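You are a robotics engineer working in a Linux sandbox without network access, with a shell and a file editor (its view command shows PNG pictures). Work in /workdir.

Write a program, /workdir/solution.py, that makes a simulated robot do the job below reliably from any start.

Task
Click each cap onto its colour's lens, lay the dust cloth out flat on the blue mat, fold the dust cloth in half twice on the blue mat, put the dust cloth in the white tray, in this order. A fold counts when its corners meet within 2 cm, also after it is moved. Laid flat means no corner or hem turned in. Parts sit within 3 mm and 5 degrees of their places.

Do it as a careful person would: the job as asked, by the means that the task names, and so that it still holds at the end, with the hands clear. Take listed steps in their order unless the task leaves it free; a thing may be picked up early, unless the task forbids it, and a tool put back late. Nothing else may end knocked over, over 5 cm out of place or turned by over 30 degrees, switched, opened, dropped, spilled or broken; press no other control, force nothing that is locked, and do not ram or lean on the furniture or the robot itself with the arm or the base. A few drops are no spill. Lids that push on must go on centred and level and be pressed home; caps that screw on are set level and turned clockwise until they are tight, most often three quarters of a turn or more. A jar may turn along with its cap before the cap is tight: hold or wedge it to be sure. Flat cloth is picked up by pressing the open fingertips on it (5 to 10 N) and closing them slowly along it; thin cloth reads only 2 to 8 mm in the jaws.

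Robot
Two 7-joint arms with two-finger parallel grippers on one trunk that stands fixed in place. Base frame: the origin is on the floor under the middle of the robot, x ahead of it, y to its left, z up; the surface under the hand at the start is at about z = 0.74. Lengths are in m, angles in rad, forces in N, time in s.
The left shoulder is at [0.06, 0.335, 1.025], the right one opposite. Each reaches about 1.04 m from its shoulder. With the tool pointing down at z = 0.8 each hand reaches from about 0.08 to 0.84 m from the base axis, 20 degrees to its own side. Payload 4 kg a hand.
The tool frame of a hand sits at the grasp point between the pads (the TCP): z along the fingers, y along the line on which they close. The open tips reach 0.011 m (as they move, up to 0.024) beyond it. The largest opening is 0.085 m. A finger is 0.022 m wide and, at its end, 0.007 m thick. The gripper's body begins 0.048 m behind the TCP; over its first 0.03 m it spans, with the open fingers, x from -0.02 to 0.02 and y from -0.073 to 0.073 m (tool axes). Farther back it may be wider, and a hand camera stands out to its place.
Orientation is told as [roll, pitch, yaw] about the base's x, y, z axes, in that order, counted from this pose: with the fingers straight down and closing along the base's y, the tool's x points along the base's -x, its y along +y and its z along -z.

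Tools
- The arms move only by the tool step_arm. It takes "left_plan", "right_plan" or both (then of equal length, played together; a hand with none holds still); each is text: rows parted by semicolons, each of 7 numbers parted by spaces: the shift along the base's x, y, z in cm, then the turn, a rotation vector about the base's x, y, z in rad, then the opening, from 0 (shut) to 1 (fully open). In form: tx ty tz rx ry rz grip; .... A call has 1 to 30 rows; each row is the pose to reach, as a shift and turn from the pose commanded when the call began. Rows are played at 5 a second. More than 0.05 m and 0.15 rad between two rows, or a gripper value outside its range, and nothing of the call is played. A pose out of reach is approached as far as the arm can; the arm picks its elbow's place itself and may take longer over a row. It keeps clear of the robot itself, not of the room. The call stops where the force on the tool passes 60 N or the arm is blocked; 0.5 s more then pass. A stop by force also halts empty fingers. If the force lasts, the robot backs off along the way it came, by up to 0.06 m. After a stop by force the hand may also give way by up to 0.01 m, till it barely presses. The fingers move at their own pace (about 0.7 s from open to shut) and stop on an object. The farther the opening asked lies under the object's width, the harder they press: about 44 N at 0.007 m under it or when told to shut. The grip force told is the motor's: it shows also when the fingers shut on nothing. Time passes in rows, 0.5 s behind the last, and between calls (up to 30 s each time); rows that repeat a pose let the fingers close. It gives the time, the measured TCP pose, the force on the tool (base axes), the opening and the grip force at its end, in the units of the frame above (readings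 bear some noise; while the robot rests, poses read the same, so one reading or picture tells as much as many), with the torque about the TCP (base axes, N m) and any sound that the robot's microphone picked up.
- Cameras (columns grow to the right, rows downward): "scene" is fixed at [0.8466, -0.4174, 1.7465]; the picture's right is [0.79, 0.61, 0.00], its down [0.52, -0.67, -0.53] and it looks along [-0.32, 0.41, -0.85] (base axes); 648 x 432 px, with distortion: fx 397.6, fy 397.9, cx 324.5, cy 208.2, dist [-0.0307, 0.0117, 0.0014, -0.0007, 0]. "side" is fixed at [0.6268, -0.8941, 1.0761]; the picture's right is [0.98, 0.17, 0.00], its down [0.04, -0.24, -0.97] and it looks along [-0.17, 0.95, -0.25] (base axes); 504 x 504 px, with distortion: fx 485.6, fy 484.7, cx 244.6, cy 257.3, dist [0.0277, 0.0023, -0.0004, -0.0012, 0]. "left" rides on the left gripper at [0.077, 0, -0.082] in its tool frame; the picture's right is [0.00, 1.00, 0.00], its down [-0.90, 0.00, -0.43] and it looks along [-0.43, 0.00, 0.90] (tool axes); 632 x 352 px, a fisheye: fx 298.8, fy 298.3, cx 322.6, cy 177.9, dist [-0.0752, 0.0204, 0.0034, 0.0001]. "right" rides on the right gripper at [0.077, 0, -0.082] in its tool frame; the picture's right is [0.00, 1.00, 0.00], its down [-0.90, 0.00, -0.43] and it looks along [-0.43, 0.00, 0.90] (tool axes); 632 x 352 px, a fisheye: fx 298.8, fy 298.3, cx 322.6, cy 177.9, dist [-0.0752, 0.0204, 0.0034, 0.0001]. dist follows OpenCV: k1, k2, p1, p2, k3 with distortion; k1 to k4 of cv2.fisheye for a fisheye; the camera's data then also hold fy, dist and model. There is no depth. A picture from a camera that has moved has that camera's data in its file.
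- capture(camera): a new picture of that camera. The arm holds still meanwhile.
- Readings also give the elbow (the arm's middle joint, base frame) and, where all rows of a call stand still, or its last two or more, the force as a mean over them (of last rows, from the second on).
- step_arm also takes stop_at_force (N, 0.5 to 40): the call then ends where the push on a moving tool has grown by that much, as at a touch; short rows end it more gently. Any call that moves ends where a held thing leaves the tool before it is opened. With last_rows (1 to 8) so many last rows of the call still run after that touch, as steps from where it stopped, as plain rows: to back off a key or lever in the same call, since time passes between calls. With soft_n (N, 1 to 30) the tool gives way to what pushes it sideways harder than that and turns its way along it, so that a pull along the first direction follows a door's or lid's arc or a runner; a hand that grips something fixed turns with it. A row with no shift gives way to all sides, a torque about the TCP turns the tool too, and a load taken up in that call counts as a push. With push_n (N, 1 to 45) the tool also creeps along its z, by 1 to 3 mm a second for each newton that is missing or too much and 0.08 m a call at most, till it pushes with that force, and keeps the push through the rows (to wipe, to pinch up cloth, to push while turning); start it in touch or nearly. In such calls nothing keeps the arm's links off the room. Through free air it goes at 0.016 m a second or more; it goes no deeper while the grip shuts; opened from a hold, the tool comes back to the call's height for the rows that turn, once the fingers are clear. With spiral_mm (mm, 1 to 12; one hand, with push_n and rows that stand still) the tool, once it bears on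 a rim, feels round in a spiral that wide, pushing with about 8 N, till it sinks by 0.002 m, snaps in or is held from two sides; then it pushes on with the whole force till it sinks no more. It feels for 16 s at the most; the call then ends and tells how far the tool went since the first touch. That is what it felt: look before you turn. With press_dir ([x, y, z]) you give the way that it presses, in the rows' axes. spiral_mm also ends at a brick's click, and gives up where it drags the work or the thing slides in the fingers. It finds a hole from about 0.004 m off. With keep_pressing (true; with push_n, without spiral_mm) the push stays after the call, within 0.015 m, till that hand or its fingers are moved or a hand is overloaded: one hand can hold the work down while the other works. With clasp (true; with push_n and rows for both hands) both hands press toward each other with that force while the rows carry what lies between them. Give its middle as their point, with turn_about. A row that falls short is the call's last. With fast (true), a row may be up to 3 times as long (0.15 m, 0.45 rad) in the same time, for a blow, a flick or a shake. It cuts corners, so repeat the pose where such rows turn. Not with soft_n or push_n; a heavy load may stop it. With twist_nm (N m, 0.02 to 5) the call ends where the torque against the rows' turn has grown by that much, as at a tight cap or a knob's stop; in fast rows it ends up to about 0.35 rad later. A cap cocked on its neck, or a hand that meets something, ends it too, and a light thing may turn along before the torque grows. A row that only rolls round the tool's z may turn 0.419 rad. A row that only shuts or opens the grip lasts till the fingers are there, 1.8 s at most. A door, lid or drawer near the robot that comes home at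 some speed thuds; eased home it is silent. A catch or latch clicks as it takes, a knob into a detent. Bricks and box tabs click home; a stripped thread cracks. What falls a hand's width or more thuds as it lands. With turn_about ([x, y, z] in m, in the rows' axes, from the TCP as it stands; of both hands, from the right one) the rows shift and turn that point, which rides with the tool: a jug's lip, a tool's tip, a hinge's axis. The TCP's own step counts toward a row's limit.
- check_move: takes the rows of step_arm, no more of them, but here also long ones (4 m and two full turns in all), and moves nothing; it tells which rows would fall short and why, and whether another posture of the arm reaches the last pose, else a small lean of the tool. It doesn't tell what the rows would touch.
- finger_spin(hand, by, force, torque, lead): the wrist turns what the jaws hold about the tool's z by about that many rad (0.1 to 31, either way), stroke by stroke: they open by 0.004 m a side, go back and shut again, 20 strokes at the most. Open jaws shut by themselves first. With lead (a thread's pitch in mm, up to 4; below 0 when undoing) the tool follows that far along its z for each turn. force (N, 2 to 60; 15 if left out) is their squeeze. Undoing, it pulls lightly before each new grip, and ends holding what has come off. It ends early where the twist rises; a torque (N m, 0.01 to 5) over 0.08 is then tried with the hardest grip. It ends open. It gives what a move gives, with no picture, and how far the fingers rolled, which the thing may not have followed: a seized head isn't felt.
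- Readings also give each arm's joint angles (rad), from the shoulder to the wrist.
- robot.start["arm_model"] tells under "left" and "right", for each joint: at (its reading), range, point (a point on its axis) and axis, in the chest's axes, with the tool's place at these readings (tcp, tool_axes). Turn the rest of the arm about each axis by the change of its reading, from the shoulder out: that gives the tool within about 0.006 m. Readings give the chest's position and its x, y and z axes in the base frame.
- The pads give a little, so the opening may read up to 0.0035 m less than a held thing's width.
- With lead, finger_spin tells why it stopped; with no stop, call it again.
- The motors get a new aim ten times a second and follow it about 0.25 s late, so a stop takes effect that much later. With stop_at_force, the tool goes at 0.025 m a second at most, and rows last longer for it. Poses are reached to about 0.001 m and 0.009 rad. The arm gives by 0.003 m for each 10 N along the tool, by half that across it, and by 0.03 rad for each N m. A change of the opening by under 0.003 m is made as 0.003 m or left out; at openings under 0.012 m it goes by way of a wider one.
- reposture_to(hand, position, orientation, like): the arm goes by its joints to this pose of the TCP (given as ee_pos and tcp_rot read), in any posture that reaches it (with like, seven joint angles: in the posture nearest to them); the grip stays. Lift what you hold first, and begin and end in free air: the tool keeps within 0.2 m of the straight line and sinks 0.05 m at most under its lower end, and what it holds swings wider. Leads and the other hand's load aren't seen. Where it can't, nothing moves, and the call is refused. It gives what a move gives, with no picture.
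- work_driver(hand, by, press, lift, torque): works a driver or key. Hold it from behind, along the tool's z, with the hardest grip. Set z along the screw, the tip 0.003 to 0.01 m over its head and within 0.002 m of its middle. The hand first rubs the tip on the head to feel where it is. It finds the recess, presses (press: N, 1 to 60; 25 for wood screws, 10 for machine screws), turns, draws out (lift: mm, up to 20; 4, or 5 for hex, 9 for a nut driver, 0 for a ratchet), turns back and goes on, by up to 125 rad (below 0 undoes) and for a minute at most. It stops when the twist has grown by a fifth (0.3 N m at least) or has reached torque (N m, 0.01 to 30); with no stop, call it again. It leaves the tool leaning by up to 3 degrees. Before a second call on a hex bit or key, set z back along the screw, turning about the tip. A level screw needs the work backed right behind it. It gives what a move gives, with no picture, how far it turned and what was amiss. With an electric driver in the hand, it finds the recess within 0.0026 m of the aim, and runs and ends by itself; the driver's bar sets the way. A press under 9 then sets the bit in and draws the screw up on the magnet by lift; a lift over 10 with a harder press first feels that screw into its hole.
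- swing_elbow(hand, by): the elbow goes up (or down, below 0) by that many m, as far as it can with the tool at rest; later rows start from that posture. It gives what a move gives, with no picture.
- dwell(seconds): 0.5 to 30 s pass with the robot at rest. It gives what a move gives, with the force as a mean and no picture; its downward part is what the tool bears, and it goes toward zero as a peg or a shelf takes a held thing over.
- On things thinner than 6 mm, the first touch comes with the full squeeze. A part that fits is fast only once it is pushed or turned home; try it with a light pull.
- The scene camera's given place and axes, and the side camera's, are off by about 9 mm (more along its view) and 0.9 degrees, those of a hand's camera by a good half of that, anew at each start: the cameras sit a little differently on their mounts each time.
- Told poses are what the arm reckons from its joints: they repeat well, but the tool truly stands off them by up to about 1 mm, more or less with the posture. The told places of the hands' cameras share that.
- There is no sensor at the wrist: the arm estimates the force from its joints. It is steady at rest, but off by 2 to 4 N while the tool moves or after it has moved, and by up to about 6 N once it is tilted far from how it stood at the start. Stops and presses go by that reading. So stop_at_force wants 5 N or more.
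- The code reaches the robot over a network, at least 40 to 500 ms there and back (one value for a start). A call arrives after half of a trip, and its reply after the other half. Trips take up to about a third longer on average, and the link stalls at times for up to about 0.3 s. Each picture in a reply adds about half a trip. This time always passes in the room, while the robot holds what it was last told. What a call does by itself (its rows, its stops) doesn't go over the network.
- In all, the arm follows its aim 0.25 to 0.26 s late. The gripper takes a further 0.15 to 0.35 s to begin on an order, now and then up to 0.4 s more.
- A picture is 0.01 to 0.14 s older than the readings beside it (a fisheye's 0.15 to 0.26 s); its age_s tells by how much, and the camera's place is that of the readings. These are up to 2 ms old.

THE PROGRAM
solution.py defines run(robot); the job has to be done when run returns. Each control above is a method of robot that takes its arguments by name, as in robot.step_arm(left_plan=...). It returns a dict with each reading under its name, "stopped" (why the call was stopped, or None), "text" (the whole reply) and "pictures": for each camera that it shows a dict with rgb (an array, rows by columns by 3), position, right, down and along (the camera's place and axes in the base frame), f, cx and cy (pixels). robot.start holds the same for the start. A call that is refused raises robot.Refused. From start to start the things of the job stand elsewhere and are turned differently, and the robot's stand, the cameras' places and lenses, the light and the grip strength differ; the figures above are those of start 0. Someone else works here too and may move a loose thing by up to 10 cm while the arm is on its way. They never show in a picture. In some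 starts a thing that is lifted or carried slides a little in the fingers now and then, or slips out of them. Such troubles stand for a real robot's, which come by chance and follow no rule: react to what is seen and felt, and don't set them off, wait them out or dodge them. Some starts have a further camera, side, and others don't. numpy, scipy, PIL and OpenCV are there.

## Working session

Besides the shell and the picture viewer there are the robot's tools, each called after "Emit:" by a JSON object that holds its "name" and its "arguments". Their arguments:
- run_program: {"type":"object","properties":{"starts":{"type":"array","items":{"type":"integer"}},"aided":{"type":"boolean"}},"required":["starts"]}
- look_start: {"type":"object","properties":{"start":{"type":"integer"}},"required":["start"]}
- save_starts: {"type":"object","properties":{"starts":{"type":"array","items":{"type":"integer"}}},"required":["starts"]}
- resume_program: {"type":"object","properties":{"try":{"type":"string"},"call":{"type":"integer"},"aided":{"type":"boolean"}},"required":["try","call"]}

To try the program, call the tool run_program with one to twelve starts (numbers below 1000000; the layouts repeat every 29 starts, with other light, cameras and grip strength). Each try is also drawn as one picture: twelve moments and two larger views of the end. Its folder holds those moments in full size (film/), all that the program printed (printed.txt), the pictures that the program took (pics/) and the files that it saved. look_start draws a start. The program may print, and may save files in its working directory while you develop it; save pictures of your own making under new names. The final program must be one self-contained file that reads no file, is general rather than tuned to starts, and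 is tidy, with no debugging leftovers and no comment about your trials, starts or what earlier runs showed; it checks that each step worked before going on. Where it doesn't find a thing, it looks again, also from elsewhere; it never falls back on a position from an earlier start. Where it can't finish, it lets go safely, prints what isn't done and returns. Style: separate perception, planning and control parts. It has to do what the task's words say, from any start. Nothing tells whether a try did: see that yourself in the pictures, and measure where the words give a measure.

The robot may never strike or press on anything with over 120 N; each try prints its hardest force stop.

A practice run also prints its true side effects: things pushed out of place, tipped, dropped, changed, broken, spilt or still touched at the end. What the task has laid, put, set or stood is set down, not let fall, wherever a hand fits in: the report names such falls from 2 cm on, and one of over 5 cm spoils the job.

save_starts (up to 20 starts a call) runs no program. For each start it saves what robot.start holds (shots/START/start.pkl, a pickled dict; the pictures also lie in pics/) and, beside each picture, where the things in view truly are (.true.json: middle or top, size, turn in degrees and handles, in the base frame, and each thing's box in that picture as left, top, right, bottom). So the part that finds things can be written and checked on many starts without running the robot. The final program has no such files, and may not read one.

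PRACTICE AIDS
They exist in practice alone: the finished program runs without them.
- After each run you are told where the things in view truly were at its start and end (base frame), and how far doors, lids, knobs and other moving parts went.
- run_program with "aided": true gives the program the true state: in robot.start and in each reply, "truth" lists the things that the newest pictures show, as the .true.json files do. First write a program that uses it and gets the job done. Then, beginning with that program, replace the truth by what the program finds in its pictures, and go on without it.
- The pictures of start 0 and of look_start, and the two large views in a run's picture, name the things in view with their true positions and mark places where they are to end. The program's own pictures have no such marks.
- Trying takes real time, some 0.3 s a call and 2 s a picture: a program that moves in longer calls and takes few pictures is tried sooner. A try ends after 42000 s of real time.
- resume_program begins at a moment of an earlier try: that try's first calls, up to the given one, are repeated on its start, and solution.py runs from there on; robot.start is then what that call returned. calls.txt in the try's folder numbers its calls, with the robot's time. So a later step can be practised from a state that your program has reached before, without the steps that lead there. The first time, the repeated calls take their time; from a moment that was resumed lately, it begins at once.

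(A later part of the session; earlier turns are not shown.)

```bash
cd /workdir && cat src/20_kin.py src/21_survey.py src/22_capplan.py src/30_arms.py src/35_site.py
```

```text
# ---------------------------------------------------------------------------
# Planning: hand poses
# ---------------------------------------------------------------------------

TOOL_DOWN = np.diag([-1.0, 1.0, -1.0])
SHOULDER = {"left": np.array([0.06, 0.335, 1.025]), "right": np.array([0.06, -0.335, 1.025])}
UPPER_ARM, FOREARM = 0.42, 0.315
WRIST_BACK = 0.309
WRIST_NEAREST, WRIST_REACH, WRIST_FARTHEST = 0.252, 0.718, 0.731
WRIST_SLACK = 0.2
TIP_AHEAD = 0.024
FINGER_HALF_WIDTH = 0.011
FULL_OPENING = 0.085
# Balls (x, y, z, radius) in the tool frame that enclose a hand, its camera and its wrist.
HAND_BALLS = np.array([
    [0, 0, 0.008, 0.016], [0, 0.035, -0.035, 0.022], [0, -0.035, -0.035, 0.022],
    [0, 0.045, -0.07, 0.022], [0, -0.045, -0.07, 0.022], [0, 0, -0.11, 0.042],
    [0, 0, -0.16, 0.042], [0, 0, -0.21, 0.042], [0, 0, -0.26, 0.046], [0, 0, -0.309, 0.058],
    [0.085, 0, -0.098, 0.024], [0.058, 0.03, -0.155, 0.025], [0.058, -0.03, -0.155, 0.025],
    [-0.04, 0, -0.11, 0.026]])


def tool(yaw, tilt=0.0):
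    """Tool axes at a yaw; a positive tilt points the fingers away from the camera's side."""
    return turn(yaw * UP) @ turn([0, -tilt, 0]) @ TOOL_DOWN


def leaned(R, toward, angle):
    """The axes R leaned so that the fingers point toward an azimuth."""
    return turn(angle * np.array([np.sin(toward), -np.cos(toward), 0])) @ R


def wrist_distance(hand, tcp, R):
    return np.linalg.norm(tcp - WRIST_BACK * R[:, 2] - SHOULDER[hand])


def in_reach(hand, tips, R, limit=WRIST_REACH):
    """R, leaned about the fingertips as little as the arm's reach demands."""
    axis = unit(np.cross(R[:, 2], tips - SHOULDER[hand]))
    for angle in np.arange(0, 1.6, 0.01) * np.sign(wrist_distance(hand, tips - TIP_AHEAD * R[:, 2], R) - 0.5):
        leaning = turn(angle * axis) @ R
        if WRIST_NEAREST <= wrist_distance(hand, tips - TIP_AHEAD * leaning[:, 2], leaning) <= limit:
            break
    return leaning


def tip_ahead(grip):
    """How far the fingertips reach beyond the TCP at an opening."""
    return TIP_AHEAD - 0.013 * grip ** 2


def tips_of(pose):
    return pose.p + TIP_AHEAD * pose.R[:, 2]


def tips_at(hand, xy, height, R, grip=0.0, floor=MAT_Z, limit=WRIST_REACH):
    """The pose with the shut fingertips over xy, their lowest edge at a height over the floor."""
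    R = in_reach(hand, point(xy, floor + height), R, limit)
    edge = FINGER_HALF_WIDTH * abs(R[2, 0]) + 0.007 * abs(R[2, 1])
    return Pose(point(xy, floor + height + edge) - TIP_AHEAD * R[:, 2], R, grip)


def reachable(hand, pose):
    """A pose, leaned about the fingertips where the arm could not take it otherwise."""
    R = in_reach(hand, tips_of(pose), pose.R, WRIST_FARTHEST)
    return Pose(tips_of(pose) - TIP_AHEAD * R[:, 2], R, pose.grip)


def balls(pose):
    return pose.p + HAND_BALLS[:, :3] @ pose.R.T


def hand_gap(first, second):
    """The clearance between two hands."""
    apart = np.linalg.norm(balls(first)[:, None] - balls(second)[None], axis=2)
    return float((apart - HAND_BALLS[:, 3, None] - HAND_BALLS[None, :, 3]).min())


def swing_and_roll(first, second):
    """The turn that aligns two tools' fingers, and the roll about the fingers that then remains."""
    axis = np.cross(first[:, 2], second[:, 2])
    swing = axis * np.arctan2(np.linalg.norm(axis), first[:, 2] @ second[:, 2]) / max(np.linalg.norm(axis), 1e-9)
    rest = (turn(swing) @ first).T @ second
    return swing, float(np.arctan2(rest[1, 0], rest[0, 0]))


def rows_between(first, second, step, roll=None):
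    """How many rows a move takes, so that none goes farther than a step or turns too much."""
    swing, shortest = swing_and_roll(first.R, second.R)
    angle = np.hypot(np.linalg.norm(swing), shortest if roll is None else roll)
    return int(np.ceil(max(np.linalg.norm(second.p - first.p) / step, angle / 0.14, 1)))


def between(first, second, share, roll=None):
    swing, shortest = swing_and_roll(first.R, second.R)
    R = turn(share * swing) @ first.R @ turn(share * (shortest if roll is None else roll) * UP)
    return Pose(first.p + share * (second.p - first.p), R, second.grip)


def winding(hand, pose):
    """How far a pose rolls the wrist from its stop (0 to 2 pi), where the camera faces the raised elbow."""
    wrist = pose.p - WRIST_BACK * pose.R[:, 2]
    way = unit(wrist - SHOULDER[hand])
    span = min(np.linalg.norm(wrist - SHOULDER[hand]), UPPER_ARM + FOREARM)
    along = (UPPER_ARM ** 2 - FOREARM ** 2 + span ** 2) / (2 * span)
    elbow = SHOULDER[hand] + along * way + np.sqrt(max(UPPER_ARM ** 2 - along ** 2, 0)) * unit(UP - way * way[2])
    return -azimuth((elbow - wrist) @ pose.R) % (2 * np.pi)


def survey_poses(mat):
    """For each hand, poses that show its side of the mat, and what stands there, from four sides."""
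    front = mat.x - mat.length / 2
    stops = {"left": [(0.12, -0.05, 0.20, 0.6), (0.18, -0.05, 0.29, np.pi / 2),
                      (0.15, -0.01, 0.19, np.pi), (0.15, 0.05, 0.28, 4.5)],
             "right": [(0.16, 0.075, 0.25, -0.7), (0.20, 0.115, 0.17, -np.pi / 2),
                       (0.20, 0.035, 0.25, np.pi), (0.19, 0.035, 0.18, np.pi / 2)]}
    return {hand: [Pose(np.array([front + ahead, mat.y + side * (mat.width / 2 + out), TABLE_Z + height]), tool(yaw), 1)
                   for ahead, out, height, yaw in stops[hand]] for hand, side in zip(HANDS, (1, -1))}


def search_poses(mat, near):
    """Poses from which the right hand looks for a lost thing: round a place first, then farther afield."""
    front = mat.x - mat.length / 2
    side = mat.y - mat.width / 2
    places = [near, near, (front + 0.2, side - 0.1), (front + 0.1, side - 0.3), (front + 0.15, side + 0.1)]
    yaws = [-np.pi / 2, np.pi / 2, np.pi, -np.pi / 2, -np.pi / 2]
    return [Pose(np.array([np.clip(x, front, front + 0.2), y, TABLE_Z + 0.24]), tool(yaw), 1) for (x, y), yaw in zip(places, yaws)]


# ---------------------------------------------------------------------------
# Planning: how to hold a cap
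# ---------------------------------------------------------------------------

CAP_TILT = 0.25
CAP_PLAY = 0.007


class Obstacles:
    """What stands on the table besides the caps: low clutter, the lenses, and tall things behind them."""

    def __init__(self, chart, cluttered, lenses, caps):
        self.chart, self.lenses = chart, lenses
        for cap in caps:
            cluttered = cluttered & (np.linalg.norm(chart.xy - cap.xy, axis=2) > cap.radius + 0.005)
        behind = chart.xy[..., 0] > max(lens.x for lens in lenses) + 0.065
        self.to_low = ndimage.distance_transform_edt(~cluttered) * chart.cell
        self.to_tall = ndimage.distance_transform_edt(~(cluttered & behind)) * chart.cell

    def clearance(self, middles, radii, caps):
        """The least clearance of some balls from these things and some caps."""
        xy = middles[:, :2]
        charted = np.clip(xy, self.chart.xy[0, 0], self.chart.xy[-1, -1])
        sides = [(self.chart.read(self.to_low, charted), TABLE_Z + 0.035),
                 (self.chart.read(self.to_tall, charted), TABLE_Z + 0.26)]
        sides += [(np.linalg.norm(xy - lens.xy, axis=1) - lens.band, lens.top + 0.004) for lens in self.lenses]
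        sides += [(np.linalg.norm(xy - cap.xy, axis=1) - cap.radius, TABLE_Z + 0.02) for cap in caps]
        return min((np.hypot(side.clip(0), (middles[:, 2] - top).clip(0)) - radii).min() for side, top in sides)


def finger_balls(grip):
    """Balls (x, y, z, radius) in the tool frame round the fingers at an opening."""
    half = grip * FULL_OPENING / 2
    pads = [[x, half + 0.004, z, 0.005] for x in (-0.007, 0, 0.007) for z in (0.017, 0.005)]
    one = np.array(pads + [[0, half + 0.008, -0.01, 0.012], [0, half + 0.014, -0.03, 0.016]])
    return np.vstack([one, one * [1, -1, 1, 1]])


def cap_pose(middle, yaw, grip):
    """The pose in which the fingers hold a cap whose underside is at this point."""
    R = tool(yaw, CAP_TILT)
    lowest = FINGER_HALF_WIDTH * np.sin(CAP_TILT) + 0.001
    return Pose(middle + lowest * UP - tip_ahead(grip) * R[:, 2], R, grip)


def cap_grip(cap):
    return 2 * (cap.radius + CAP_PLAY) / FULL_OPENING


def pressing_pose(top, yaw):
    """The pose with the shut fingertips flat on a point."""
    return Pose(top + TIP_AHEAD * UP, tool(yaw), 0)


def best_yaw(hand, pose_at, clearance, wound):
    """The yaw whose pose keeps the hand clear and in reach, and rolls the wrist little from a winding."""
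    def merit(yaw):
        pose = pose_at(yaw)
        shape = np.vstack([finger_balls(pose.grip), HAND_BALLS[3:]])
        roll = winding(hand, pose)
        reach = WRIST_REACH - wrist_distance(hand, point(pose.p, TABLE_Z + 0.1), pose.R)
        room = clearance(pose.p + shape[:, :3] @ pose.R.T, shape[:, 3])
        return (min(room, 0.008) + 5 * min(reach, 0) + 0.05 * min(abs(wrap(roll)) - 0.45, 0)
                - 0.001 * abs(roll - wound))

    yaw = max(np.arange(-np.pi, np.pi, 0.1), key=merit)
    DEBUG["yaw"] = "yaw %.1f merit %.0f" % (yaw, 1000 * merit(yaw))  # DEV
    return yaw


# ---------------------------------------------------------------------------
# Control: the arms
# ---------------------------------------------------------------------------

EMPTY_WIDTH = 0.001
USUAL_POSTURE = (0, 0.5, 0, 1.4, 0, 1.3, 0)
WRIST_BENT_BACK = (0.8, 0.7, -0.6, 2.0, -1.2, -1.0, -0.9)


class Arms:
    """Plays absolute poses on the robot and keeps its newest readings."""

    def __init__(self, robot):
        self.robot = robot
        self.reading = robot.start
        self.snaps = 0
        self.mounts = {camera: np.zeros(6) for camera in robot.start["pictures"]}
        self.grip = {hand: min(1.0, robot.start[hand + "_width"] / FULL_OPENING) for hand in HANDS}

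    def pose(self, hand):
        R = Rotation.from_euler("xyz", self.reading[hand + "_tcp_rot"]).as_matrix() @ TOOL_DOWN
        return Pose(np.array(self.reading[hand + "_ee_pos"], float), R, self.grip[hand])

    def width(self, hand):
        return self.reading[hand + "_width"]

    def force(self, hand):  # DEV
        return np.array(self.reading[hand + "_force"], float)  # DEV
  # DEV
    def note(self, reading):
        self.reading = reading
        self.snaps += any(line.startswith("heard") and ("snap" in line or "click" in line)
                          for line in reading["text"].splitlines())
        return reading

    def holds(self, hand):
        return self.grip[hand] == 0 and self.width(hand) > EMPTY_WIDTH

    def send(self, rows, options):
        plans = {}
        for hand, poses in rows.items():
            now = self.pose(hand)
            plans[hand + "_plan"] = "; ".join(
                " ".join("%.4f" % value for value in [*(100 * (pose.p - now.p)), *turn_between(now.R, pose.R), pose.grip])
                for pose in poses)
        try:
            self.note(self.robot.step_arm(**plans, **options))
        except self.robot.Refused as refusal:
            raise Trouble(f"a move was refused: {refusal}") from refusal
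        log_step(self, rows, options)  # DEV
        return self.reading["stopped"] or ""

    def play(self, rows, **options):
        """Plays rows of poses, a list for each hand, to their end or to a touch that the options wait for."""
        count = max(len(poses) for poses in rows.values())
        rows = {hand: poses + poses[-1:] * (count - len(poses)) for hand, poses in rows.items()}
        gaps = [hand_gap(*(rows[hand][k] if hand in rows else self.pose(hand) for hand in HANDS)) for k in range(count)]
        if min(gaps) < min(0, hand_gap(*map(self.pose, HANDS)) - 0.002):
            raise Trouble("the hands would meet")
        first = 0
        while True:
            part = {hand: poses[first:first + 30] for hand, poses in rows.items()}
            stopped = self.send(part, options)
            last_row = re.search(r"in row (\d+)", stopped)
            played = int(last_row[1]) if last_row else min(30, count - first)
            self.grip.update({hand: poses[played - 1].grip for hand, poses in part.items()})
            missed = max(np.linalg.norm(self.pose(hand).p - poses[played - 1].p) for hand, poses in part.items())
            if "blocked" in stopped or "its limit" in stopped or "out of reach" in self.reading["text"] and missed > 0.008:
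                raise Trouble("an arm could not go on")
            if first + played == count or stopped and "left the tool" not in stopped:
                return
            first += max(played - 1, 1)

    def follow(self, ways, step=0.045, **options):
        """Moves through waypoints, each a dict of poses by hand. A shut hand opens before it moves on."""
        now = {hand: self.pose(hand) for way in ways for hand in way}
        rows = {hand: [] for hand in now}
        for way in ways:
            goal = {**now, **{hand: reachable(hand, pose) for hand, pose in way.items()}}
            opens = any(now[hand].grip == 0 < goal[hand].grip for hand in now)
            count = max(rows_between(now[hand], goal[hand], step) for hand in now)
            for hand in now:
                rows[hand] += [now[hand]._replace(grip=goal[hand].grip)] * opens
                rows[hand] += [between(now[hand], goal[hand], k / count) for k in range(1, count + 1)]
            now = goal
        self.play(rows, **options)

    def winding(self, hand):
        model = self.robot.start["arm_model"][hand]
        return np.pi + np.sign(np.dot(model["axis"][6], model["tool_axes"][2])) * self.reading[hand + "_joint angles"][6]

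    def travel(self, goals, **options):
        """Moves through free air, rolling each wrist the way round that keeps it off its stop."""
        goals, rolls = {hand: reachable(hand, goal) for hand, goal in goals.items()}, {}
        for hand, goal in goals.items():
            shortest = swing_and_roll(self.pose(hand).R, goal.R)[1]
            wound, wanted = self.winding(hand), winding(hand, goal)
            rolls[hand] = wanted - wound + wrap(shortest - wanted + wound)
            if abs(wrap(wanted)) < WRIST_SLACK and -WRIST_SLACK < wound + shortest < 2 * np.pi + 2 * WRIST_SLACK:
                rolls[hand] = shortest
        count = max(rows_between(self.pose(hand), goal, 0.045, rolls[hand]) for hand, goal in goals.items())
        self.play({hand: [between(self.pose(hand), goal, k / count, rolls[hand]) for k in range(1, count + 1)]
                   for hand, goal in goals.items()}, **options)

    def reposture(self, hand, goal, posture=USUAL_POSTURE):
        """Goes to a pose by the joints, so that shoulder and wrist end up bent the way round that a posture has them."""
        angles = Rotation.from_matrix(goal.R @ TOOL_DOWN).as_euler("xyz")
        try:
            self.note(self.robot.reposture_to(hand=hand, position=goal.p.tolist(), orientation=angles.tolist(), like=list(posture)))
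        except self.robot.Refused:
            log("straighten refused")  # DEV
            self.travel({hand: goal})
        log("straighten", self.reading["time_s"], str(self.reading[hand + "_joint angles"]))  # DEV

    def look(self, *cameras):
        """Pictures taken once the arms have come to rest."""
        self.note(self.robot.dwell(seconds=0.5))
        return [View(self.robot.capture(camera=camera)["pictures"][camera], self.mounts[camera]) for camera in cameras]

# ---------------------------------------------------------------------------
# Control: looking round
# ---------------------------------------------------------------------------

class Site:
    """The fixed things of the workplace, measured from several sides by both hand cameras."""

    def __init__(self, arms):
        self.arms = arms
        self.views = {hand: [View(arms.robot.start["pictures"][hand], arms.mounts[hand])] for hand in HANDS}
        for hand in HANDS:
            if arms.reading[hand + "_joint angles"][1] < 0:
                arms.reposture(hand, arms.pose(hand))
        self.mat = self.first_sight_of_mat()
        self.visit(survey_poses(self.mat))
        self.mats = {hand: calibrate(self.views[hand], self.mat) for hand in HANDS}
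        self.mat = Rectangle(*np.mean(list(self.mats.values()), 0))
        self.table_edge = table_front(self.views["right"], self.mats["right"]) or table_front(self.views["left"], self.mats["left"])

    def visit(self, poses):
        """Takes a picture from each pose, in the order that rolls the wrists least."""
        ordered = {hand: sorted(stops, key=lambda pose: abs(winding(hand, pose) - self.arms.winding(hand)))
                   for hand, stops in poses.items()}
        for stop in zip(*ordered.values()):
            self.arms.travel(dict(zip(ordered, stop)))
            for hand, view in zip(ordered, self.arms.look(*ordered)):
                self.views[hand].append(view)

    def first_sight_of_mat(self):
        try:
            return rough_mat([self.views[hand][0] for hand in HANDS])
        except Trouble:
            self.visit({hand: [Pose(np.array([0.5, side * 0.2, 1.1]), tool(side * 0.4), 1)]
                        for hand, side in zip(HANDS, (1, -1))})
            return rough_mat([self.views[hand][-1] for hand in HANDS])
```

```bash
cd /workdir && cat src/24_clothplan.py
```

```text
# ---------------------------------------------------------------------------
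# Planning: where to take hold of the cloth
# ---------------------------------------------------------------------------

SIDE = {"left": 1, "right": -1}
CORNER_INSET = np.array([0.02, 0.013])
CORNER_OPENING = 0.45
# A pinch on the lying cloth: the fingers close at xy, along the edge there.
Nip = namedtuple("Nip", "xy yaw tilt opening")


def overview_pose(hand, mat):
    return Pose(np.array([mat.x - 0.06, mat.y + SIDE[hand] * 0.16, TABLE_Z + 0.33]), tool(SIDE[hand] * np.pi / 2, -0.25), 1)


def aside_pose(hand, mat):
    return Pose(np.array([mat.x - 0.2, SIDE[hand] * 0.45, TABLE_Z + 0.28]), tool(SIDE[hand] * np.pi / 2), 1)


def looking_pose(xy, yaw, height):
    """The pose whose camera looks down on a place, clear of the fingers."""
    return Pose(point(xy + 0.054 * heading(yaw), TABLE_Z + height), tool(yaw, -0.25), 1)


def tray_poses(mat):
    """For each hand, a pose from which its camera sees the table to the left of the mat."""
    beside = mat.middle + [-0.03, mat.width / 2 + 0.14]
    return {"left": looking_pose(beside, np.pi / 2, 0.3),
            "right": tips_at("right", beside - [0.06, 0.28], 0.27, tool(np.pi / 2, 0.15), 1)}


def nip_at(hand, xy, yaw, opening):
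    """The pinch in reach, both fingertips level, that tilts and turns least from a yaw; None where there is none."""
    options = [(turned, tilt) for turned in (0, -0.17, 0.17, -0.35, 0.35) for tilt in np.arange(-0.75, 0.31, 0.025)]
    for turned, tilt in sorted(options, key=lambda option: 0.35 * abs(option[0]) + abs(option[1])):
        nip = Nip(xy, yaw + turned, tilt, opening)
        if wrist_distance(hand, *nip_pose(nip, 0.04)[:2]) <= WRIST_REACH + 0.005:
            return nip
    return None


def nip_pose(nip, height):
    """The pose with the fingers' lowest edges at a height over the pinch."""
    R = tool(nip.yaw, nip.tilt)
    past = FINGER_HALF_WIDTH * np.clip(nip.tilt / 0.3, -1, 1) * np.cos(nip.tilt) * heading(nip.yaw)
    edge = FINGER_HALF_WIDTH * abs(np.sin(nip.tilt))
    return Pose(point(nip.xy + past, MAT_Z + height + edge) - TIP_AHEAD * R[:, 2], R, nip.opening)


def corner_nip(hand, corner):
    """The pinch at a corner, and the turn that brings its trailing edge round toward the robot."""
    trailing = corner.ahead if hand == "left" else corner.behind
    xy = corner.xy + CORNER_INSET @ [heading(trailing), heading(trailing + SIDE[hand] * np.pi / 2)]
    swing = wrap(np.pi - trailing)

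    def room(nip):
        first = winding(hand, nip_pose(nip, 0))
        last = winding(hand, Pose(np.array([0.6, SIDE[hand] * 0.13, 0.85]), tool(nip.yaw + swing), 0))
        return min(abs(wrap(first)), abs(wrap(last)), 0.5) - max(nip.tilt, 0) - 9 * (abs(last - first + swing) > np.pi) - 0.01 * first

    nips = [nip for way in (1, -1) if (nip := nip_at(hand, xy, trailing + way * np.pi / 2, CORNER_OPENING))]
    if not nips:
        return None
    nip = max(nips, key=room)
    return nip._replace(tilt=min(nip.tilt, -0.3)) if hand == "left" else nip, swing


def short_edge(corners):
    """The two corners, by hand, that most likely end one short edge of the cloth, and can be held uncrossed."""
    pairs = []
    for right in corners:
        for left in corners:
            way = left.xy - right.xy
            span, across = np.linalg.norm(way), azimuth(way)
            if 0.11 < span < CLOTH_SIZE[1] + 0.015 and corner_nip("left", left) and corner_nip("right", right):
                twist = abs(wrap(right.ahead - across)) + abs(wrap(left.behind - across - np.pi))
                crossed = max(0, abs(wrap(across - np.pi / 2)) - 1.6)
                pairs.append((left.flaw + right.flaw + twist + 5 * crossed, len(pairs), {"left": left, "right": right}))
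    DEBUG["pairs"] = [round(p[0], 2) for p in sorted(pairs)]  # DEV
    return min(pairs)[2] if pairs else None


# ---------------------------------------------------------------------------
# Planning: ways for the held cloth
# ---------------------------------------------------------------------------

class SpreadPlan:
    """Hangs the cloth by two corners in front of the table and draws it over the edge on to the mat."""

    def __init__(self, corners, mat):
        self.nips, self.swings = ({hand: corner_nip(hand, corners[hand])[k] for hand in HANDS} for k in (0, 1))
        self.origin = np.array([mat.x - mat.length / 2, np.clip(0, mat.y - 0.04, mat.y + 0.04)])
        self.across = azimuth(corners["left"].xy - corners["right"].xy)

    def making_room(self, hand):
        """Where the hand that has its corner waits, leaning away from the other corner."""
        nip = self.nips[hand]
        toward = self.across + (np.pi if hand == "left" else 0)
        return tips_at(hand, nip.xy, 0.03, leaned(tool(nip.yaw), toward, 0.45))

    def both(self, ahead, height, lean, grip=0.0, share=1.0, half_span=CLOTH_SIZE[1] / 2 - CORNER_INSET[1] - 0.003):
        across = heading(np.pi / 2 + (1 - share) * wrap(self.across - np.pi / 2))
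        return {hand: tips_at(hand, self.origin + [ahead, 0] + SIDE[hand] * half_span * across, height,
                              leaned(tool(self.nips[hand].yaw + share * self.swings[hand]), 0, lean), grip)
                for hand in HANDS}

    def hang(self):
        return [self.both(0.13, 0.18, 0, share=0.6, half_span=0.12), self.both(0.03, 0.36, -0.25), self.both(-0.045, 0.36, -0.3)]

    def lay(self):
        """Ends with a small step back, so that the leading hem does not roll under."""
        return [self.both(-0.045, 0.30, -0.3), self.both(0.025, 0.28, -0.15), self.both(0.265, 0.06, 0.25),
                self.both(0.425, 0.035, 0.3), self.both(0.415, 0.007, 0.3)]

    def release(self):
        return [self.both(0.415, 0.05, 0.3, 0.3)]


def loose_end(outline, mat, toward):
    """A hand, and its pinch on the part of the cloth that juts out farthest toward an azimuth."""
    inner = outline.chart.xy[outline.depths > min(0.02, 0.7 * outline.depths.max())]
    for xy in inner[np.argsort(-inner @ heading(toward))][::50]:
        hand = "left" if xy[1] > mat.y else "right"
        if xy[0] > mat.x - mat.length / 2 + 0.015 and (nip := nip_at(hand, xy, SIDE[hand] * np.pi / 2, CORNER_OPENING)):
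            return hand, nip
    raise Trouble("no part of the cloth is in reach")


def trailing_way(hand, pose, mat):
    """Lets the cloth hang out from one hand, and trails it down across the mat."""
    R = tool(azimuth(-pose.R[:, 0]))
    stops = [(tips_of(pose)[:2] - mat.middle, 0.36), ([-0.05, -0.1 * SIDE[hand]], 0.4), ([0.02, 0.17 * SIDE[hand]], 0.015)]
    return [{hand: tips_at(hand, mat.middle + xy, height, R)} for xy, height in stops]


def stroke(hand, start, end):
    """The shut fingertips' places at the two ends of a slide."""
    nip = nip_at(hand, max(start, end, key=lambda xy: np.linalg.norm(xy - SHOULDER[hand][:2])), np.pi, 0)
    if nip is None:
        raise Trouble("a corner is out of reach")
    return [nip._replace(xy=xy, tilt=min(nip.tilt, -0.3)) for xy in (start, end)]


def drawing_strokes(outline, mat):
    """Strokes that draw the cloth by two corners to the mat's free end: it gets taut, and what is turned under rolls out."""
    sheet = outline.sheet(CLOTH_SIZE)
    end = 1 if sheet.x < mat.x else -1
    goal = np.array([mat.x + end * (mat.length / 2 - 0.012), np.clip(sheet.y, mat.y - 0.07, mat.y + 0.07)])
    strokes = {}
    for hand in HANDS:
        outward = np.array([end, SIDE[hand]])
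        corner, inset = outline.border[np.argmax(outline.border @ (outward @ sheet.axes))], 0.013 * outward @ sheet.axes
        strokes[hand] = stroke(hand, corner - inset, goal + [0, SIDE[hand] * (CLOTH_SIZE[1] / 2 + 0.004)] - inset)
    return strokes


EDGE_INSET = 0.02
EDGE_OPENING = 0.5
FOLD_YAW = np.radians(20)
OVERHANG = 0.033


class FirstFoldPlan:
    """Lifts the cloth by the middles of its long edges, so that it hangs in halves, and lays it down aslant.

    The two left corners end up just over the table's edge, where a finger can get under both.
    """

    def __init__(self, corners, mat, table_edge):
        near_right, far_right, far_left, near_left = corners
        self.nips = {}
        for hand, near, far in (("left", near_left, far_left), ("right", near_right, far_right)):
            yaw = azimuth(far - near) + SIDE[hand] * np.pi / 2
            self.nips[hand] = nip_at(hand, (near + far) / 2 - EDGE_INSET * heading(yaw), yaw, EDGE_OPENING)
        self.half_span = np.linalg.norm(self.nips["left"].xy - self.nips["right"].xy) / 2 - 0.001
        overhanging = np.array([table_edge - OVERHANG, min(0.15, mat.y + 0.17)])
        self.goal = Rectangle(*(overhanging + HALF_SIZE * [0.5, -0.5] @ Rectangle(0, 0, FOLD_YAW, 0, 0).axes), FOLD_YAW, *HALF_SIZE)

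    def both(self, ahead, height, lean, grip=0.0):
        crease = self.goal.length / 2 - 0.0235 + ahead
        return {hand: tips_at(hand, self.goal.middle + np.array([crease, SIDE[hand] * self.half_span]) @ self.goal.axes, height,
                              leaned(tool(FOLD_YAW + SIDE[hand] * np.pi / 2), FOLD_YAW, -lean), grip) for hand in HANDS}

    def hang(self):
        return [self.both(0, 0.2, 0.1), self.both(-0.27, 0.2, 0.25), self.both(-0.26, 0.14, 0.25)]

    def lay(self):
        return [self.both(-0.056, 0.04, 0.3), self.both(0, 0.01, 0.45)]

    def release(self):
        return [{"right": self.both(0.025, 0.05, 0.45, 0.3)["right"]}]


SCOOP_INSET = 0.016
SCOOP_LEAN = 1.35
SCOOP_OPENING = 0.6
SCOOP_LOSS = 0.016


class Scoop:
    """Takes the layers that hang over the table's edge at a place of their hem: one finger comes up from below."""

    def __init__(self, hand, hem, yaw, table_edge, lean=SCOOP_LEAN):
        self.hand, self.yaw, self.lean, self.along = hand, yaw, lean, heading(yaw)
        self.overhang = (table_edge - 0.01 - hem[0]) / self.along[0]
        self.spot = hem + self.overhang * self.along

    def axes(self, lean, roll=0.0):
        return turn(self.yaw * UP) @ leaned(tool(np.pi / 2 - roll), 0, lean)

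    def lower_finger_at(self, back, z, R=None, grip=SCOOP_OPENING):
        R = self.axes(SCOOP_LEAN) if R is None else R
        upward = R[:, 1] * np.sign(R[2, 1])
        tip = point(self.spot - back * self.along, z)
        return {self.hand: Pose(tip + upward * grip * FULL_OPENING / 2 - tip_ahead(grip) * R[:, 2], R, grip)}

    def approach(self):
        return [self.lower_finger_at(back, TABLE_Z + height) for back, height in ((0.04, 0.02), (0.035, -0.031), (0, -0.031))]

    def close(self):
        return [self.lower_finger_at(0.002, TABLE_Z - 0.005),
                *(self.lower_finger_at(0.003, TABLE_Z + 0.008, self.axes(self.lean), grip) for grip in (0.4, 0.25, 0.1, 0, 0, 0))]


TUNE = dict(arc=((0.037, 0.068, 0.102), (0.15, 0.5, 1.0), (0.8, 0.9, 1.0)))


class SecondFoldPlan:
    """Hangs the half in front of the table by its crease and two corners, draws its lower end on to the mat, and brings the upper one back."""

    def __init__(self, half, mat, table_edge):
        self.scoop = Scoop("right", half.corners[3] - SCOOP_INSET * half.axes[1], half.yaw, table_edge)
        near_edge = np.array([table_edge + 0.053, np.clip(0, mat.y - 0.04, mat.y + 0.04)])
        self.lower = {hand: near_edge + [0, SIDE[hand] * HALF_SIZE[0] / 2] for hand in HANDS}
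        self.holds = self.start = None

    def above_corners(self):
        return tips_at("right", self.scoop.spot + [0, -0.05], 0.2, self.scoop.axes(0.9), SCOOP_OPENING)

    def approach(self):
        return [self.scoop.lower_finger_at(0.03, TABLE_Z + 0.08, self.scoop.axes(1.1)), *self.scoop.approach()]

    def note_holds(self, places):
        """Where the hands hold the upper end: along it from its corners, and in from it."""
        way, inserted = places["left"] - places["right"], self.scoop.overhang - SCOOP_LOSS
        self.holds = {"right": np.array([inserted, -0.016]), "left": np.array([inserted + np.linalg.norm(way) - 0.003, -0.018])}
        yaw = azimuth(way)
        self.start = Rectangle(*(places["right"] - self.holds["right"] @ Rectangle(0, 0, yaw, 0, 0).axes), yaw, 0, 0)

    def note_corners(self, seen):
        """Moves the lower end to where its corners are seen."""
        moved = {hand: xy - self.lower[hand] for hand, xy in seen.items() if xy is not None}
        self.lower = {hand: xy + moved.get(hand, sum(moved.values())) for hand, xy in self.lower.items()}

    @property
    def end(self):
        """The lower end, from its corners toward its crease."""
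        return Rectangle(*self.lower["right"], azimuth(self.lower["left"] - self.lower["right"]), 0, 0)

    @property
    def goal(self):
        return Rectangle(*(self.end.middle + QUARTER_SIZE / [2, -2] @ self.end.axes), self.end.yaw, *QUARTER_SIZE)

    def both(self, ahead, height, roll, lean, share=1.0, grip=0.0):
        """The upper end some way ahead of the lower one, or a share of the way there from where it lay."""
        end = Rectangle(*np.average([self.start, self.end], 0, [1 - share, share]))
        poses = {}
        for hand in HANDS:
            part = 0.35 + 0.65 * share if hand == "left" else 1
            R = leaned(tool(end.yaw + np.pi / 2 + SIDE[hand] * part * roll), end.yaw, -SIDE[hand] * part * lean)
            tips = point(end.middle + self.holds[hand] @ end.axes + [ahead, 0], MAT_Z + height)
            poses[hand] = Pose(tips - TIP_AHEAD * R[:, 2], R, grip)
        return poses

    def hang(self):
        return [self.both(0.01, 0.045, 0.3, 1.3, 0), self.both(0.06, 0.125, 0.8, 0.92, 0.15), self.both(0.045, 0.225, 1.2, 0.85, 0.55),
                self.both(-0.02, 0.313, 1.57, 1.1, 0.9), self.both(-0.11, 0.313, 1.57, 1.1), self.both(-0.11, 0.253, 1.57, 1.1)]

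    def lay(self):
        return [self.both(-0.01, 0.248, 1.6, 1.1), self.both(0.08, 0.213, 1.7, 1.1), self.both(0.14, 0.153, 1.7, 1.1),
                self.both(0.14, 0.12, 1.5, 1.1)]

    def back(self, ahead):
        """On an arc round the cloth's middle, so that the lower half is not dragged."""
        return [self.both(ahead, *(np.interp(ahead, [0.01, 0.04, 0.09], values) for values in TUNE["arc"]))]

    def land(self):
        return [*self.back(0.01), self.both(0, 0.017, 0, 0.75)]

    def release(self, hand):
        pose = self.both(0, 0.067, 0, 0.75, grip=0.25)[hand]
        return [{hand: pose._replace(p=pose.p + point(SIDE[hand] * 0.015 * self.end.axes[0], 0))}]


SHIFT_OPENING = 0.7
STOW_YAW = -0.15
HOLD_INSET = 0.033
HOLD_LEAN = 0.85


def shifting(folded, goal, spot):
    """Both open fingertips of the left hand press on the layers at a spot, so that these turn and slide as one."""
    places = (Rectangle(*np.average([folded, goal], 0, [1 - share, share])) for share in (0, 0, *np.linspace(0, 1, 26), 1))
    return {"left": [tips_at("left", place.middle + spot @ place.axes, 0.002, tool(place.yaw + np.pi), SHIFT_OPENING)
                     for place in places]}


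class StowPlan:
    """The left hand slides the folded cloth over the table's edge, takes all four layers by their corners, and lays it in the tray."""

    def __init__(self, folded, table_edge):
        self.folded = folded
        hem = np.array([table_edge - OVERHANG, np.clip(folded.y + 0.02, -0.15, 0.1)])
        middle = hem + (QUARTER_SIZE / [2, -2] + [0, HOLD_INSET]) @ Rectangle(0, 0, STOW_YAW, 0, 0).axes
        self.goal = Rectangle(*middle, STOW_YAW, *QUARTER_SIZE)
        self.scoop = Scoop("left", hem, STOW_YAW, table_edge, HOLD_LEAN)

    def to_edge(self):
        return shifting(self.folded, self.goal, np.array([-0.041, 0.025]))

    def approach(self):
        return [self.scoop.lower_finger_at(0.03, TABLE_Z + 0.1, self.scoop.axes(0.8)), *self.scoop.approach()]

    def hang(self):
        return [{"left": tips_at("left", self.scoop.spot + ahead * self.scoop.along, height, self.scoop.axes(lean))}
                for ahead, height, lean in ((0.01, 0.06, HOLD_LEAN), (0.06, 0.16, 0.7), (0.13, 0.27, 0.6))]

    @staticmethod
    def at(tray, ahead, height, grip=0.0):
        aside = np.interp(ahead, [-0.08, 0.085], [0.036, 0.008])
        return {"left": tips_at("left", tray.middle + [ahead, aside] @ tray.axes, height,
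                                leaned(tool(tray.yaw + np.pi / 2), tray.yaw, 0.6), grip, TRAY_FLOOR_Z)}

    def carry(self, tray):
        return [self.at(tray, 0, 0.27)]

    def lay(self, tray):
        return [self.at(tray, *stop) for stop in ((0.085, 0.25), (0.085, 0.18), (0.02, 0.12), (-0.055, 0.05), (-0.078, 0.014))]

    def release(self, tray):
        return [self.at(tray, -0.09, 0.065, 0.25)]
```

```bash
cd /workdir && cat src/40_capjob.py src/60_run.py src/90_dev.py
```

```text
# ---------------------------------------------------------------------------
# Control: the caps
# ---------------------------------------------------------------------------

DOWNWARD = [0, 0, -1]


class Capping:
    """The right hand puts each cap on its lens."""

    hand = "right"

    def __init__(self, arms, site):
        self.arms, self.mat = arms, site.mats[self.hand]
        front, side = self.mat.x - self.mat.length / 2, self.mat.y - self.mat.width / 2
        chart = Chart((front - 0.03, side - 0.4), (front + 0.44, side + 0.03), 0.002)
        views = site.views[self.hand][1:]
        self.lenses = find_lenses(views, chart, self.mat)
        if len(self.lenses) < len(CAP_COLOURS):
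            site.visit({self.hand: search_poses(self.mat, (front + 0.1, side - 0.05))[:3]})
            self.lenses = {**find_lenses(site.views[self.hand][-3:], chart, self.mat), **self.lenses}
        if not self.lenses:
            raise Trouble("the lenses are not in sight")
        lenses = list(self.lenses.values())
        self.caps = {colour: cap for colour in CAP_COLOURS if (cap := agreed_cap(views, colour, lenses))}
        self.obstacles = Obstacles(chart, clutter(views, chart) & (chart.xy[..., 0] > front), lenses, self.caps.values())
        self.carry_z = max(lens.top for lens in lenses) + 0.018
        # The middle of the held cap's underside, in the tool frame.
        self.offset = None

    def cap_all(self):
        """Gives the colours that are left undone."""
        return [colour for colour in CAP_COLOURS if colour not in self.lenses or not self.cap(colour)]

    def cap(self, colour):
        for _ in range(8):
            try:
                self.pick(colour)
                self.put_on(colour)
                return True
            except Trouble as trouble:
                print(f"{colour} cap: {trouble}")
                log("TROUBLE", colour, trouble)  # DEV
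                with suppress(Trouble):
                    self.let_go(colour)
        return False

    def let_go(self, colour):
        if self.arms.holds(self.hand):
            self.put_back(colour)
        self.rise()

    def move(self, pose, **options):
        return self.arms.follow([{self.hand: pose}], **options)

    def set_grip(self, grip):
        self.move(self.arms.pose(self.hand)._replace(grip=grip))

    def look(self):
        return self.arms.look(self.hand)[0]

    def rise(self):
        now = self.arms.pose(self.hand)
        self.move(now._replace(p=point(now.p, max(now.p[2], self.carry_z + TIP_AHEAD + 0.003))))

    def yaw_for(self, colour, pose_at):
        others = [cap for name, cap in self.caps.items() if name != colour]
        return best_yaw(self.hand, pose_at, lambda *shape: self.obstacles.clearance(*shape, others),
                        self.arms.winding(self.hand))

    def search(self, colour):
        """Looks from above, and from several places, for a cap that is not where it was."""
        self.rise()
        near = self.caps.pop(colour).xy if colour in self.caps else self.lenses[colour].xy
        poses = search_poses(self.mat, near)
        poses[:2] = sorted(poses[:2], key=lambda pose: abs(winding(self.hand, pose) - self.arms.winding(self.hand)))
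        for pose in poses:
            self.arms.travel({self.hand: pose})
            view = self.look()
            self.caps.update({name: found[0] for name in [*self.caps, colour]
                              if (found := find_caps(view, name, self.lenses.values()))})
            if colour in self.caps:
                return
        raise Trouble("it is not in sight")

    def pick(self, colour):
        if colour not in self.caps:
            self.search(colour)
        cap = self.caps[colour]
        grip, middle = cap_grip(cap), point(cap.xy, TABLE_Z)
        yaw = self.yaw_for(colour, lambda yaw: cap_pose(middle, yaw, grip))
        log(colour, cap, DEBUG["yaw"])  # DEV
        self.arms.travel({self.hand: cap_pose(point(cap.xy, self.carry_z), yaw, grip)})
        if not self.grasp(colour, middle, yaw):
            self.search(colour)
            raise Trouble("it was not between the fingers")
        self.rise()

    def grasp(self, colour, middle, yaw):
        """Lowers the open fingers round a cap and shuts them if it is still there; tells whether they have it."""
        cap = self.caps[colour]
        down = cap_pose(middle, yaw, 2 * cap.radius / FULL_OPENING)._replace(grip=cap_grip(cap))
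        self.move(down._replace(p=down.p + 0.025 * UP))
        self.move(down, stop_at_force=8)
        middle = middle + max(0, self.arms.pose(self.hand).p[2] - down.p[2] - 0.001) * UP
        there = cap_near(self.look(), colour, middle, cap.radius)
        log(" grasp", middle, there, DEBUG.get("held"))  # DEV
        if there is None or np.linalg.norm(there - middle) > 0.005:
            return False
        self.clasp(middle)
        there = cap_near(self.look(), colour, middle, cap.radius)
        if there is None or abs(self.arms.width(self.hand) - 2 * cap.radius) > 0.004:
            self.set_grip(down.grip)
            return False
        self.note_offset(there)
        return True

    def note_offset(self, middle):
        pose = self.arms.pose(self.hand)
        self.offset = (middle - pose.p) @ pose.R

    def clasp(self, middle):
        self.note_offset(middle)
        self.set_grip(0)

    def held_at(self, middle, R):
        return Pose(middle - R @ self.offset, R, 0)

    def put_on(self, colour):
        """Carries the held cap to its lens and clicks it on."""
        lens, cap = self.lenses[colour], self.caps[colour]
        grip = cap_grip(cap)
        R = tool(self.yaw_for(colour, lambda yaw: cap_pose(point(lens.xy, lens.top + 0.015), yaw, grip)), CAP_TILT)
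        above = point(lens.xy, self.carry_z)
        self.arms.travel({self.hand: self.held_at(above, R)})
        there = cap_near(self.look(), colour, above, cap.radius)
        log(" carry", DEBUG["yaw"], "slid", there is not None and there - above, DEBUG["held"], self.arms.width(self.hand))  # DEV
        if self.arms.width(self.hand) < cap.radius:
            self.set_grip(grip)
            self.search(colour)
            raise Trouble("it left the fingers on the way")
        if there is None or np.linalg.norm(there - above) > 0.0035:
            raise Trouble("it has slid in the fingers")
        snaps = self.arms.snaps
        if not self.seat(lens, R):
            raise Trouble("it did not find its seat")
        self.set_grip(grip)
        self.rise()
        if self.arms.snaps == snaps:
            self.press_home(colour)
        seat = cap_seat(self.look(), colour, lens)
        log(" seat", self.arms.snaps - snaps, seat, DEBUG["seat"], true_cap(self.arms, colour))  # DEV
        if seat == "home" or seat == "proud" and self.arms.snaps > snaps:
            del self.caps[colour]
        elif seat == "proud":
            self.take_off(colour)
            raise Trouble("it sat askew")
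        else:
            self.search(colour)
            raise Trouble("it is not on its lens")

    def seat(self, lens, R):
        """Feels for the barrel with the held cap; tells whether the cap has sunk over it."""
        for _ in range(2):
            self.move(self.held_at(point(lens.xy, lens.top + 0.003), R))
            self.arms.play({self.hand: [self.arms.pose(self.hand)] * 12}, push_n=14, press_dir=DOWNWARD, spiral_mm=5)
            depth = lens.top - (self.arms.pose(self.hand).p + R @ self.offset)[2]
            log(" push depth %.4f" % depth, self.arms.force(self.hand)[2], [l[-28:] for l in self.arms.reading["text"].splitlines() if "went since" in l], str(self.arms.reading["stopped"])[30:75])  # DEV
            if depth > 0.005:
                return True
        return False

    def put_back(self, colour):
        """Sets the held cap down where it was first taken from, which levels it again."""
        self.rise()
        middle, grip = point(self.caps[colour].xy, TABLE_Z), cap_grip(self.caps[colour])
        R = tool(self.yaw_for(colour, lambda yaw: cap_pose(middle, yaw, grip)), CAP_TILT)
        self.arms.travel({self.hand: self.held_at(point(middle, self.carry_z), R)})
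        self.move(self.held_at(middle + 0.025 * UP, R))
        self.move(self.held_at(middle - 0.004 * UP, R), stop_at_force=8)
        self.set_grip(grip)
        self.search(colour)

    def take_off(self, colour):
        """Lifts a cap that sits askew off its lens and sets it down."""
        lens, grip = self.lenses[colour], cap_grip(self.caps[colour])
        middle = point(lens.xy, lens.shoulder + 0.004)
        pose = cap_pose(middle, self.yaw_for(colour, lambda yaw: cap_pose(middle + 0.025 * UP, yaw, grip)), grip)
        self.arms.travel({self.hand: pose._replace(p=pose.p + 0.04 * UP)})
        self.move(pose, stop_at_force=8)
        self.clasp(middle)
        self.put_back(colour)

    def press_home(self, colour):
        """Presses on a cap with the shut fingertips, harder each time, till it snaps."""
        lens, snaps = self.lenses[colour], self.arms.snaps
        top = point(lens.xy, lens.shoulder + CAP_HEIGHT + 0.002)
        yaw = self.yaw_for(colour, lambda yaw: pressing_pose(top + 0.015 * UP, yaw))
        self.set_grip(0)
        self.arms.travel({self.hand: pressing_pose(top + 0.015 * UP, yaw)})
        self.move(pressing_pose(top - 0.01 * UP, yaw), stop_at_force=8)
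        self.arms.play({self.hand: [self.arms.pose(self.hand)] * 10}, push_n=45, press_dir=DOWNWARD, keep_pressing=True)
        log(" press", self.arms.snaps - snaps, self.arms.force(self.hand) / 1000, self.arms.pose(self.hand).p - top)  # DEV
        if self.arms.snaps == snaps:
            now = self.arms.pose(self.hand)
            with suppress(Trouble):
                self.move(now._replace(p=now.p - 0.0035 * UP), step=0.001)
            log(" more", self.arms.snaps - snaps, self.arms.force(self.hand) / 1000, self.arms.pose(self.hand).p - top)  # DEV
        self.move(pressing_pose(top + 0.02 * UP, yaw))
        self.move(cap_pose(top + 0.025 * UP, yaw, 1))



# ---------------------------------------------------------------------------
# The job
# ---------------------------------------------------------------------------

def cap_lenses(arms, site):
    """Gives the colours that are left undone."""
    try:
        return Capping(arms, site).cap_all()
    except Trouble as trouble:
        print(f"caps: {trouble}")
        return CAP_COLOURS


def run(robot):
    arms = Arms(robot)
    try:
        site = Site(arms)
    except Trouble as trouble:
        print(f"Not done: any of the job, as {trouble}.")
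        return
    save_site(arms, site)  # DEV
    undone = [f"the {colour} cap" for colour in cap_lenses(arms, site)]
    log("CAPS", undone, arms.reading["time_s"])  # DEV
    undone += ClothWork(arms, site).finish()
    print(f"Not done: {', '.join(undone)}." if undone else "Done: the lenses are capped and the folded cloth is in the tray.")
    log("DONE", undone, arms.reading["time_s"])  # DEV

import time as _time
_T=[_time.time()]
QUIET=[True]
def log_step(A,rows,options):
    r=A.reading; gap=min(hand_gap(*[rows[h][k] if h in rows else A.pose(h) for h in HANDS]) for k in range(len(next(iter(rows.values())))))
    odd=['GAP %.3f'%gap]*(gap<0.015)+[l[:150] for l in r['text'].split('\n') if 'out of reach' in l or l.startswith('heard') and 'snap' not in l]
    for h in rows:
        j=r[h+'_joint angles']
        if j[1]<0.2 or abs(j[0])>1.8 or abs(j[6])>2.95: odd.append('%s joints %s'%(h,j))
    if QUIET[0] and not odd and (not r['stopped'] or 'spiral_mm' in options or 'left the tool' in r['stopped']): return
    log('  STEP t=%.1f'%r['time_s'],(r['stopped'] or '')[:110],odd or '',' | '.join('%s %s F%s w%.4f'%(h[0],r[h+'_ee_pos'],r[h+'_force'],r[h+'_width']) for h in rows))
def truth(r):
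    return {t['name']:t for t in (r.get('truth') or [])}
def true_corners(A,show=True):
    c=truth(A.reading).get('dust cloth')
    if not c: return None
    k=np.array(c['own_corners'])
    if show: print('  CLOTH',c['own_corners'],c['lies_open'],c['top_z'],{f'{i}{j}':int(round(1000*np.linalg.norm(k[i]-k[j]))) for i in range(4) for j in range(i)})
    return k
def pinch(A,tg,g0=0.55,force=7,n=10,shift=None,g1=0):
    A.follow([{h:tips_at(h,xy,0.035,R,g0) for h,(xy,R) in tg.items()},{h:tips_at(h,xy,0.002,R,g0) for h,(xy,R) in tg.items()}])
    rows={}
    for h in tg:
        p=A.pose(h); s=shift[h] if shift else np.zeros(3)
        rows[h]=[p]*2+[Pose(p.p+s*k/n,p.R,g0+(g1-g0)*k/n) for k in range(1,n+1)]+[Pose(p.p+s,p.R,g1)]
    return A.play(rows,push_n=force)
def chk(A,hand,poses):
    now=A.pose(hand)
    plan="; ".join(" ".join("%.4f"%v for v in [*(100*(p.p-now.p)),*turn_between(now.R,p.R),p.grip]) for p in poses)
    t=A.robot.check_move(**{hand+'_plan':plan})['text']
    return 'ok' if t.startswith('every') else t[26:200]
def lower_tip_at(p,R,grip):
    w=grip*FULL_OPENING; n=R[:,1]*np.sign(R[2,1])
    return Pose(np.array(p)+n*w/2-(TIP_AHEAD-0.013*grip**2)*R[:,2],R,grip)

np.set_printoptions(precision=4,suppress=True,legacy='1.25')
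def _fmt(a):
    if isinstance(a,(float,np.floating)): return '%.4f'%a
    if isinstance(a,np.ndarray): return '['+' '.join('%.0f'%(1000*x) if abs(x)>0.02 else '%.1f'%(1000*x) for x in a.ravel())+']'
    if isinstance(a,(tuple,list)): return '('+' '.join(_fmt(x) for x in a)+')'
    return str(a)
_LOG=[None]
def log(*a):
    if _LOG[0] is None: _LOG[0]=open('log.txt','w')
    _LOG[0].write(' '.join(_fmt(x) for x in a)+'\n'); _LOG[0].flush()
def true_cap(A,c):
    t=truth(A.reading).get(c+' lens cap'); return t and (np.array(t['centre']),t['tilt'])
def log_cloth(A,tag):
    c=truth(A.reading).get('dust cloth')
    if not c: return None
    k=np.array(c['own_corners']); d={f'{i}{j}':int(round(1000*np.linalg.norm(k[i]-k[j]))) for i in range(4) for j in range(i)}
    near=' '.join('%s:%d'%(a,b) for a,b in d.items() if b<100)
    log(' CLOTH',tag,'t%.0f'%A.reading['time_s'],*(k[:2] if near.count(':')>1 else k),near,'open %.2f'%c['lies_open'],'top %.3f'%c['top_z'])
    return k
def rel(A,hand,p):
    q=A.pose(hand); return (p-tips_of(q))@q.R
def rel_near(A,hand):
    k=true_corners(A,0)
    if k is None: return ''
    t=tips_of(A.pose(hand)); i=np.linalg.norm(k-t,axis=1).argmin(); return ('%s c%d w%.1f'%(hand[0],i,1000*A.width(hand)),rel(A,hand,k[i]))
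def true_ends(A,hand):
    k=true_corners(A,0)
    if k is None: return ''
    t=tips_of(A.pose(hand)); i=np.argsort(np.abs(k[:,1]-t[1]))[:2]
    return [rel(A,hand,k[j]) for j in i]
def save_site(A,S):
    import pickle
    pickle.dump(dict(mounts=A.mounts,mat=tuple(S.mat),mats={h:tuple(m) for h,m in S.mats.items()},edge=S.table_edge,model=A.robot.start['arm_model']),open('site.pkl','wb'))
def load_site(robot,name):
    import pickle
    d=pickle.load(open(f'/workdir/runs/{name}/site.pkl','rb')); robot.start.setdefault('pictures',{}); robot.start['arm_model']=d['model']
    A=Arms(robot); A.mounts=d['mounts']; S=Site.__new__(Site); S.arms=A; S.mat=Rectangle(*d['mat']); S.mats={h:Rectangle(*m) for h,m in d['mats'].items()}; S.table_edge=d['edge']
    for h in HANDS:
        if A.width(h)<0.007: A.grip[h]=0
    return A,S
def resumed(robot):
    import glob,pickle,os
    t=robot.start['time_s']; p=np.array(robot.start['left_ee_pos'])
    found=[f for f in sorted(glob.glob('/workdir/runs/*_start*/site.pkl'))[-40:] if os.path.exists(f[:-8]+'calls.txt') and any(l.split()[3]=='dwell' and abs(float(l.split()[1])-t)<0.06 for l in open(f[:-8]+'calls.txt') if len(l.split())>3)
           and abs(pickle.load(open(f,'rb'))['mat'][1]-truth(robot.start)['blue mat']['top'][1])<0.01]
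    log('site',t,[f.split('/')[-2] for f in found]); A,S=load_site(robot,found[0].split('/')[-2]); save_site(A,S); return A,S
def variant(options):
    import os
    f='/workdir/exp/counter'; k=int(open(f).read()); open(f,'w').write(str(k+1)); v=options[k%len(options)]; log('VARIANT',k,v); return v
def log_stack(A,tag,lower):
    k=true_corners(A,0)
    if k is not None: log(' ',tag,*((k[:,:2]-lower.middle)@lower.axes.T))
def peek(A,hand,T,phi,elev=0.6,d=0.16):
    R=tool(phi,np.pi/2-elev-0.445); cam=np.array(T)-d*np.array([np.cos(elev)*np.cos(phi),np.cos(elev)*np.sin(phi),-np.sin(elev)])
    g=Pose(cam-R@[0.077,0,-0.082],R,1); up=g._replace(p=g.p+0.08*UP)
    A.travel({hand:up}); A.follow([{hand:g}]); v=A.look(hand)[0]; A.follow([{hand:up}]); return v
def gaps(A,tag,ref):
    k=true_corners(A,0)
    if k is None: return
    log('  ',tag,*((k[1:,:2]-k[0,:2])@Rectangle(0,0,ref,0,0).axes.T),'max %.0f'%(1000*np.linalg.norm(k[:,None]-k[None],axis=2).max()),'w%.1f'%(1000*A.width('left')))
def half_goal(S):
    o=np.array([S.table_edge-OVERHANG,min(0.15,S.mat.y+0.17)]); return Rectangle(*(o+HALF_SIZE*[0.5,-0.5]@Rectangle(0,0,FOLD_YAW,0,0).axes),FOLD_YAW,*HALF_SIZE)
```

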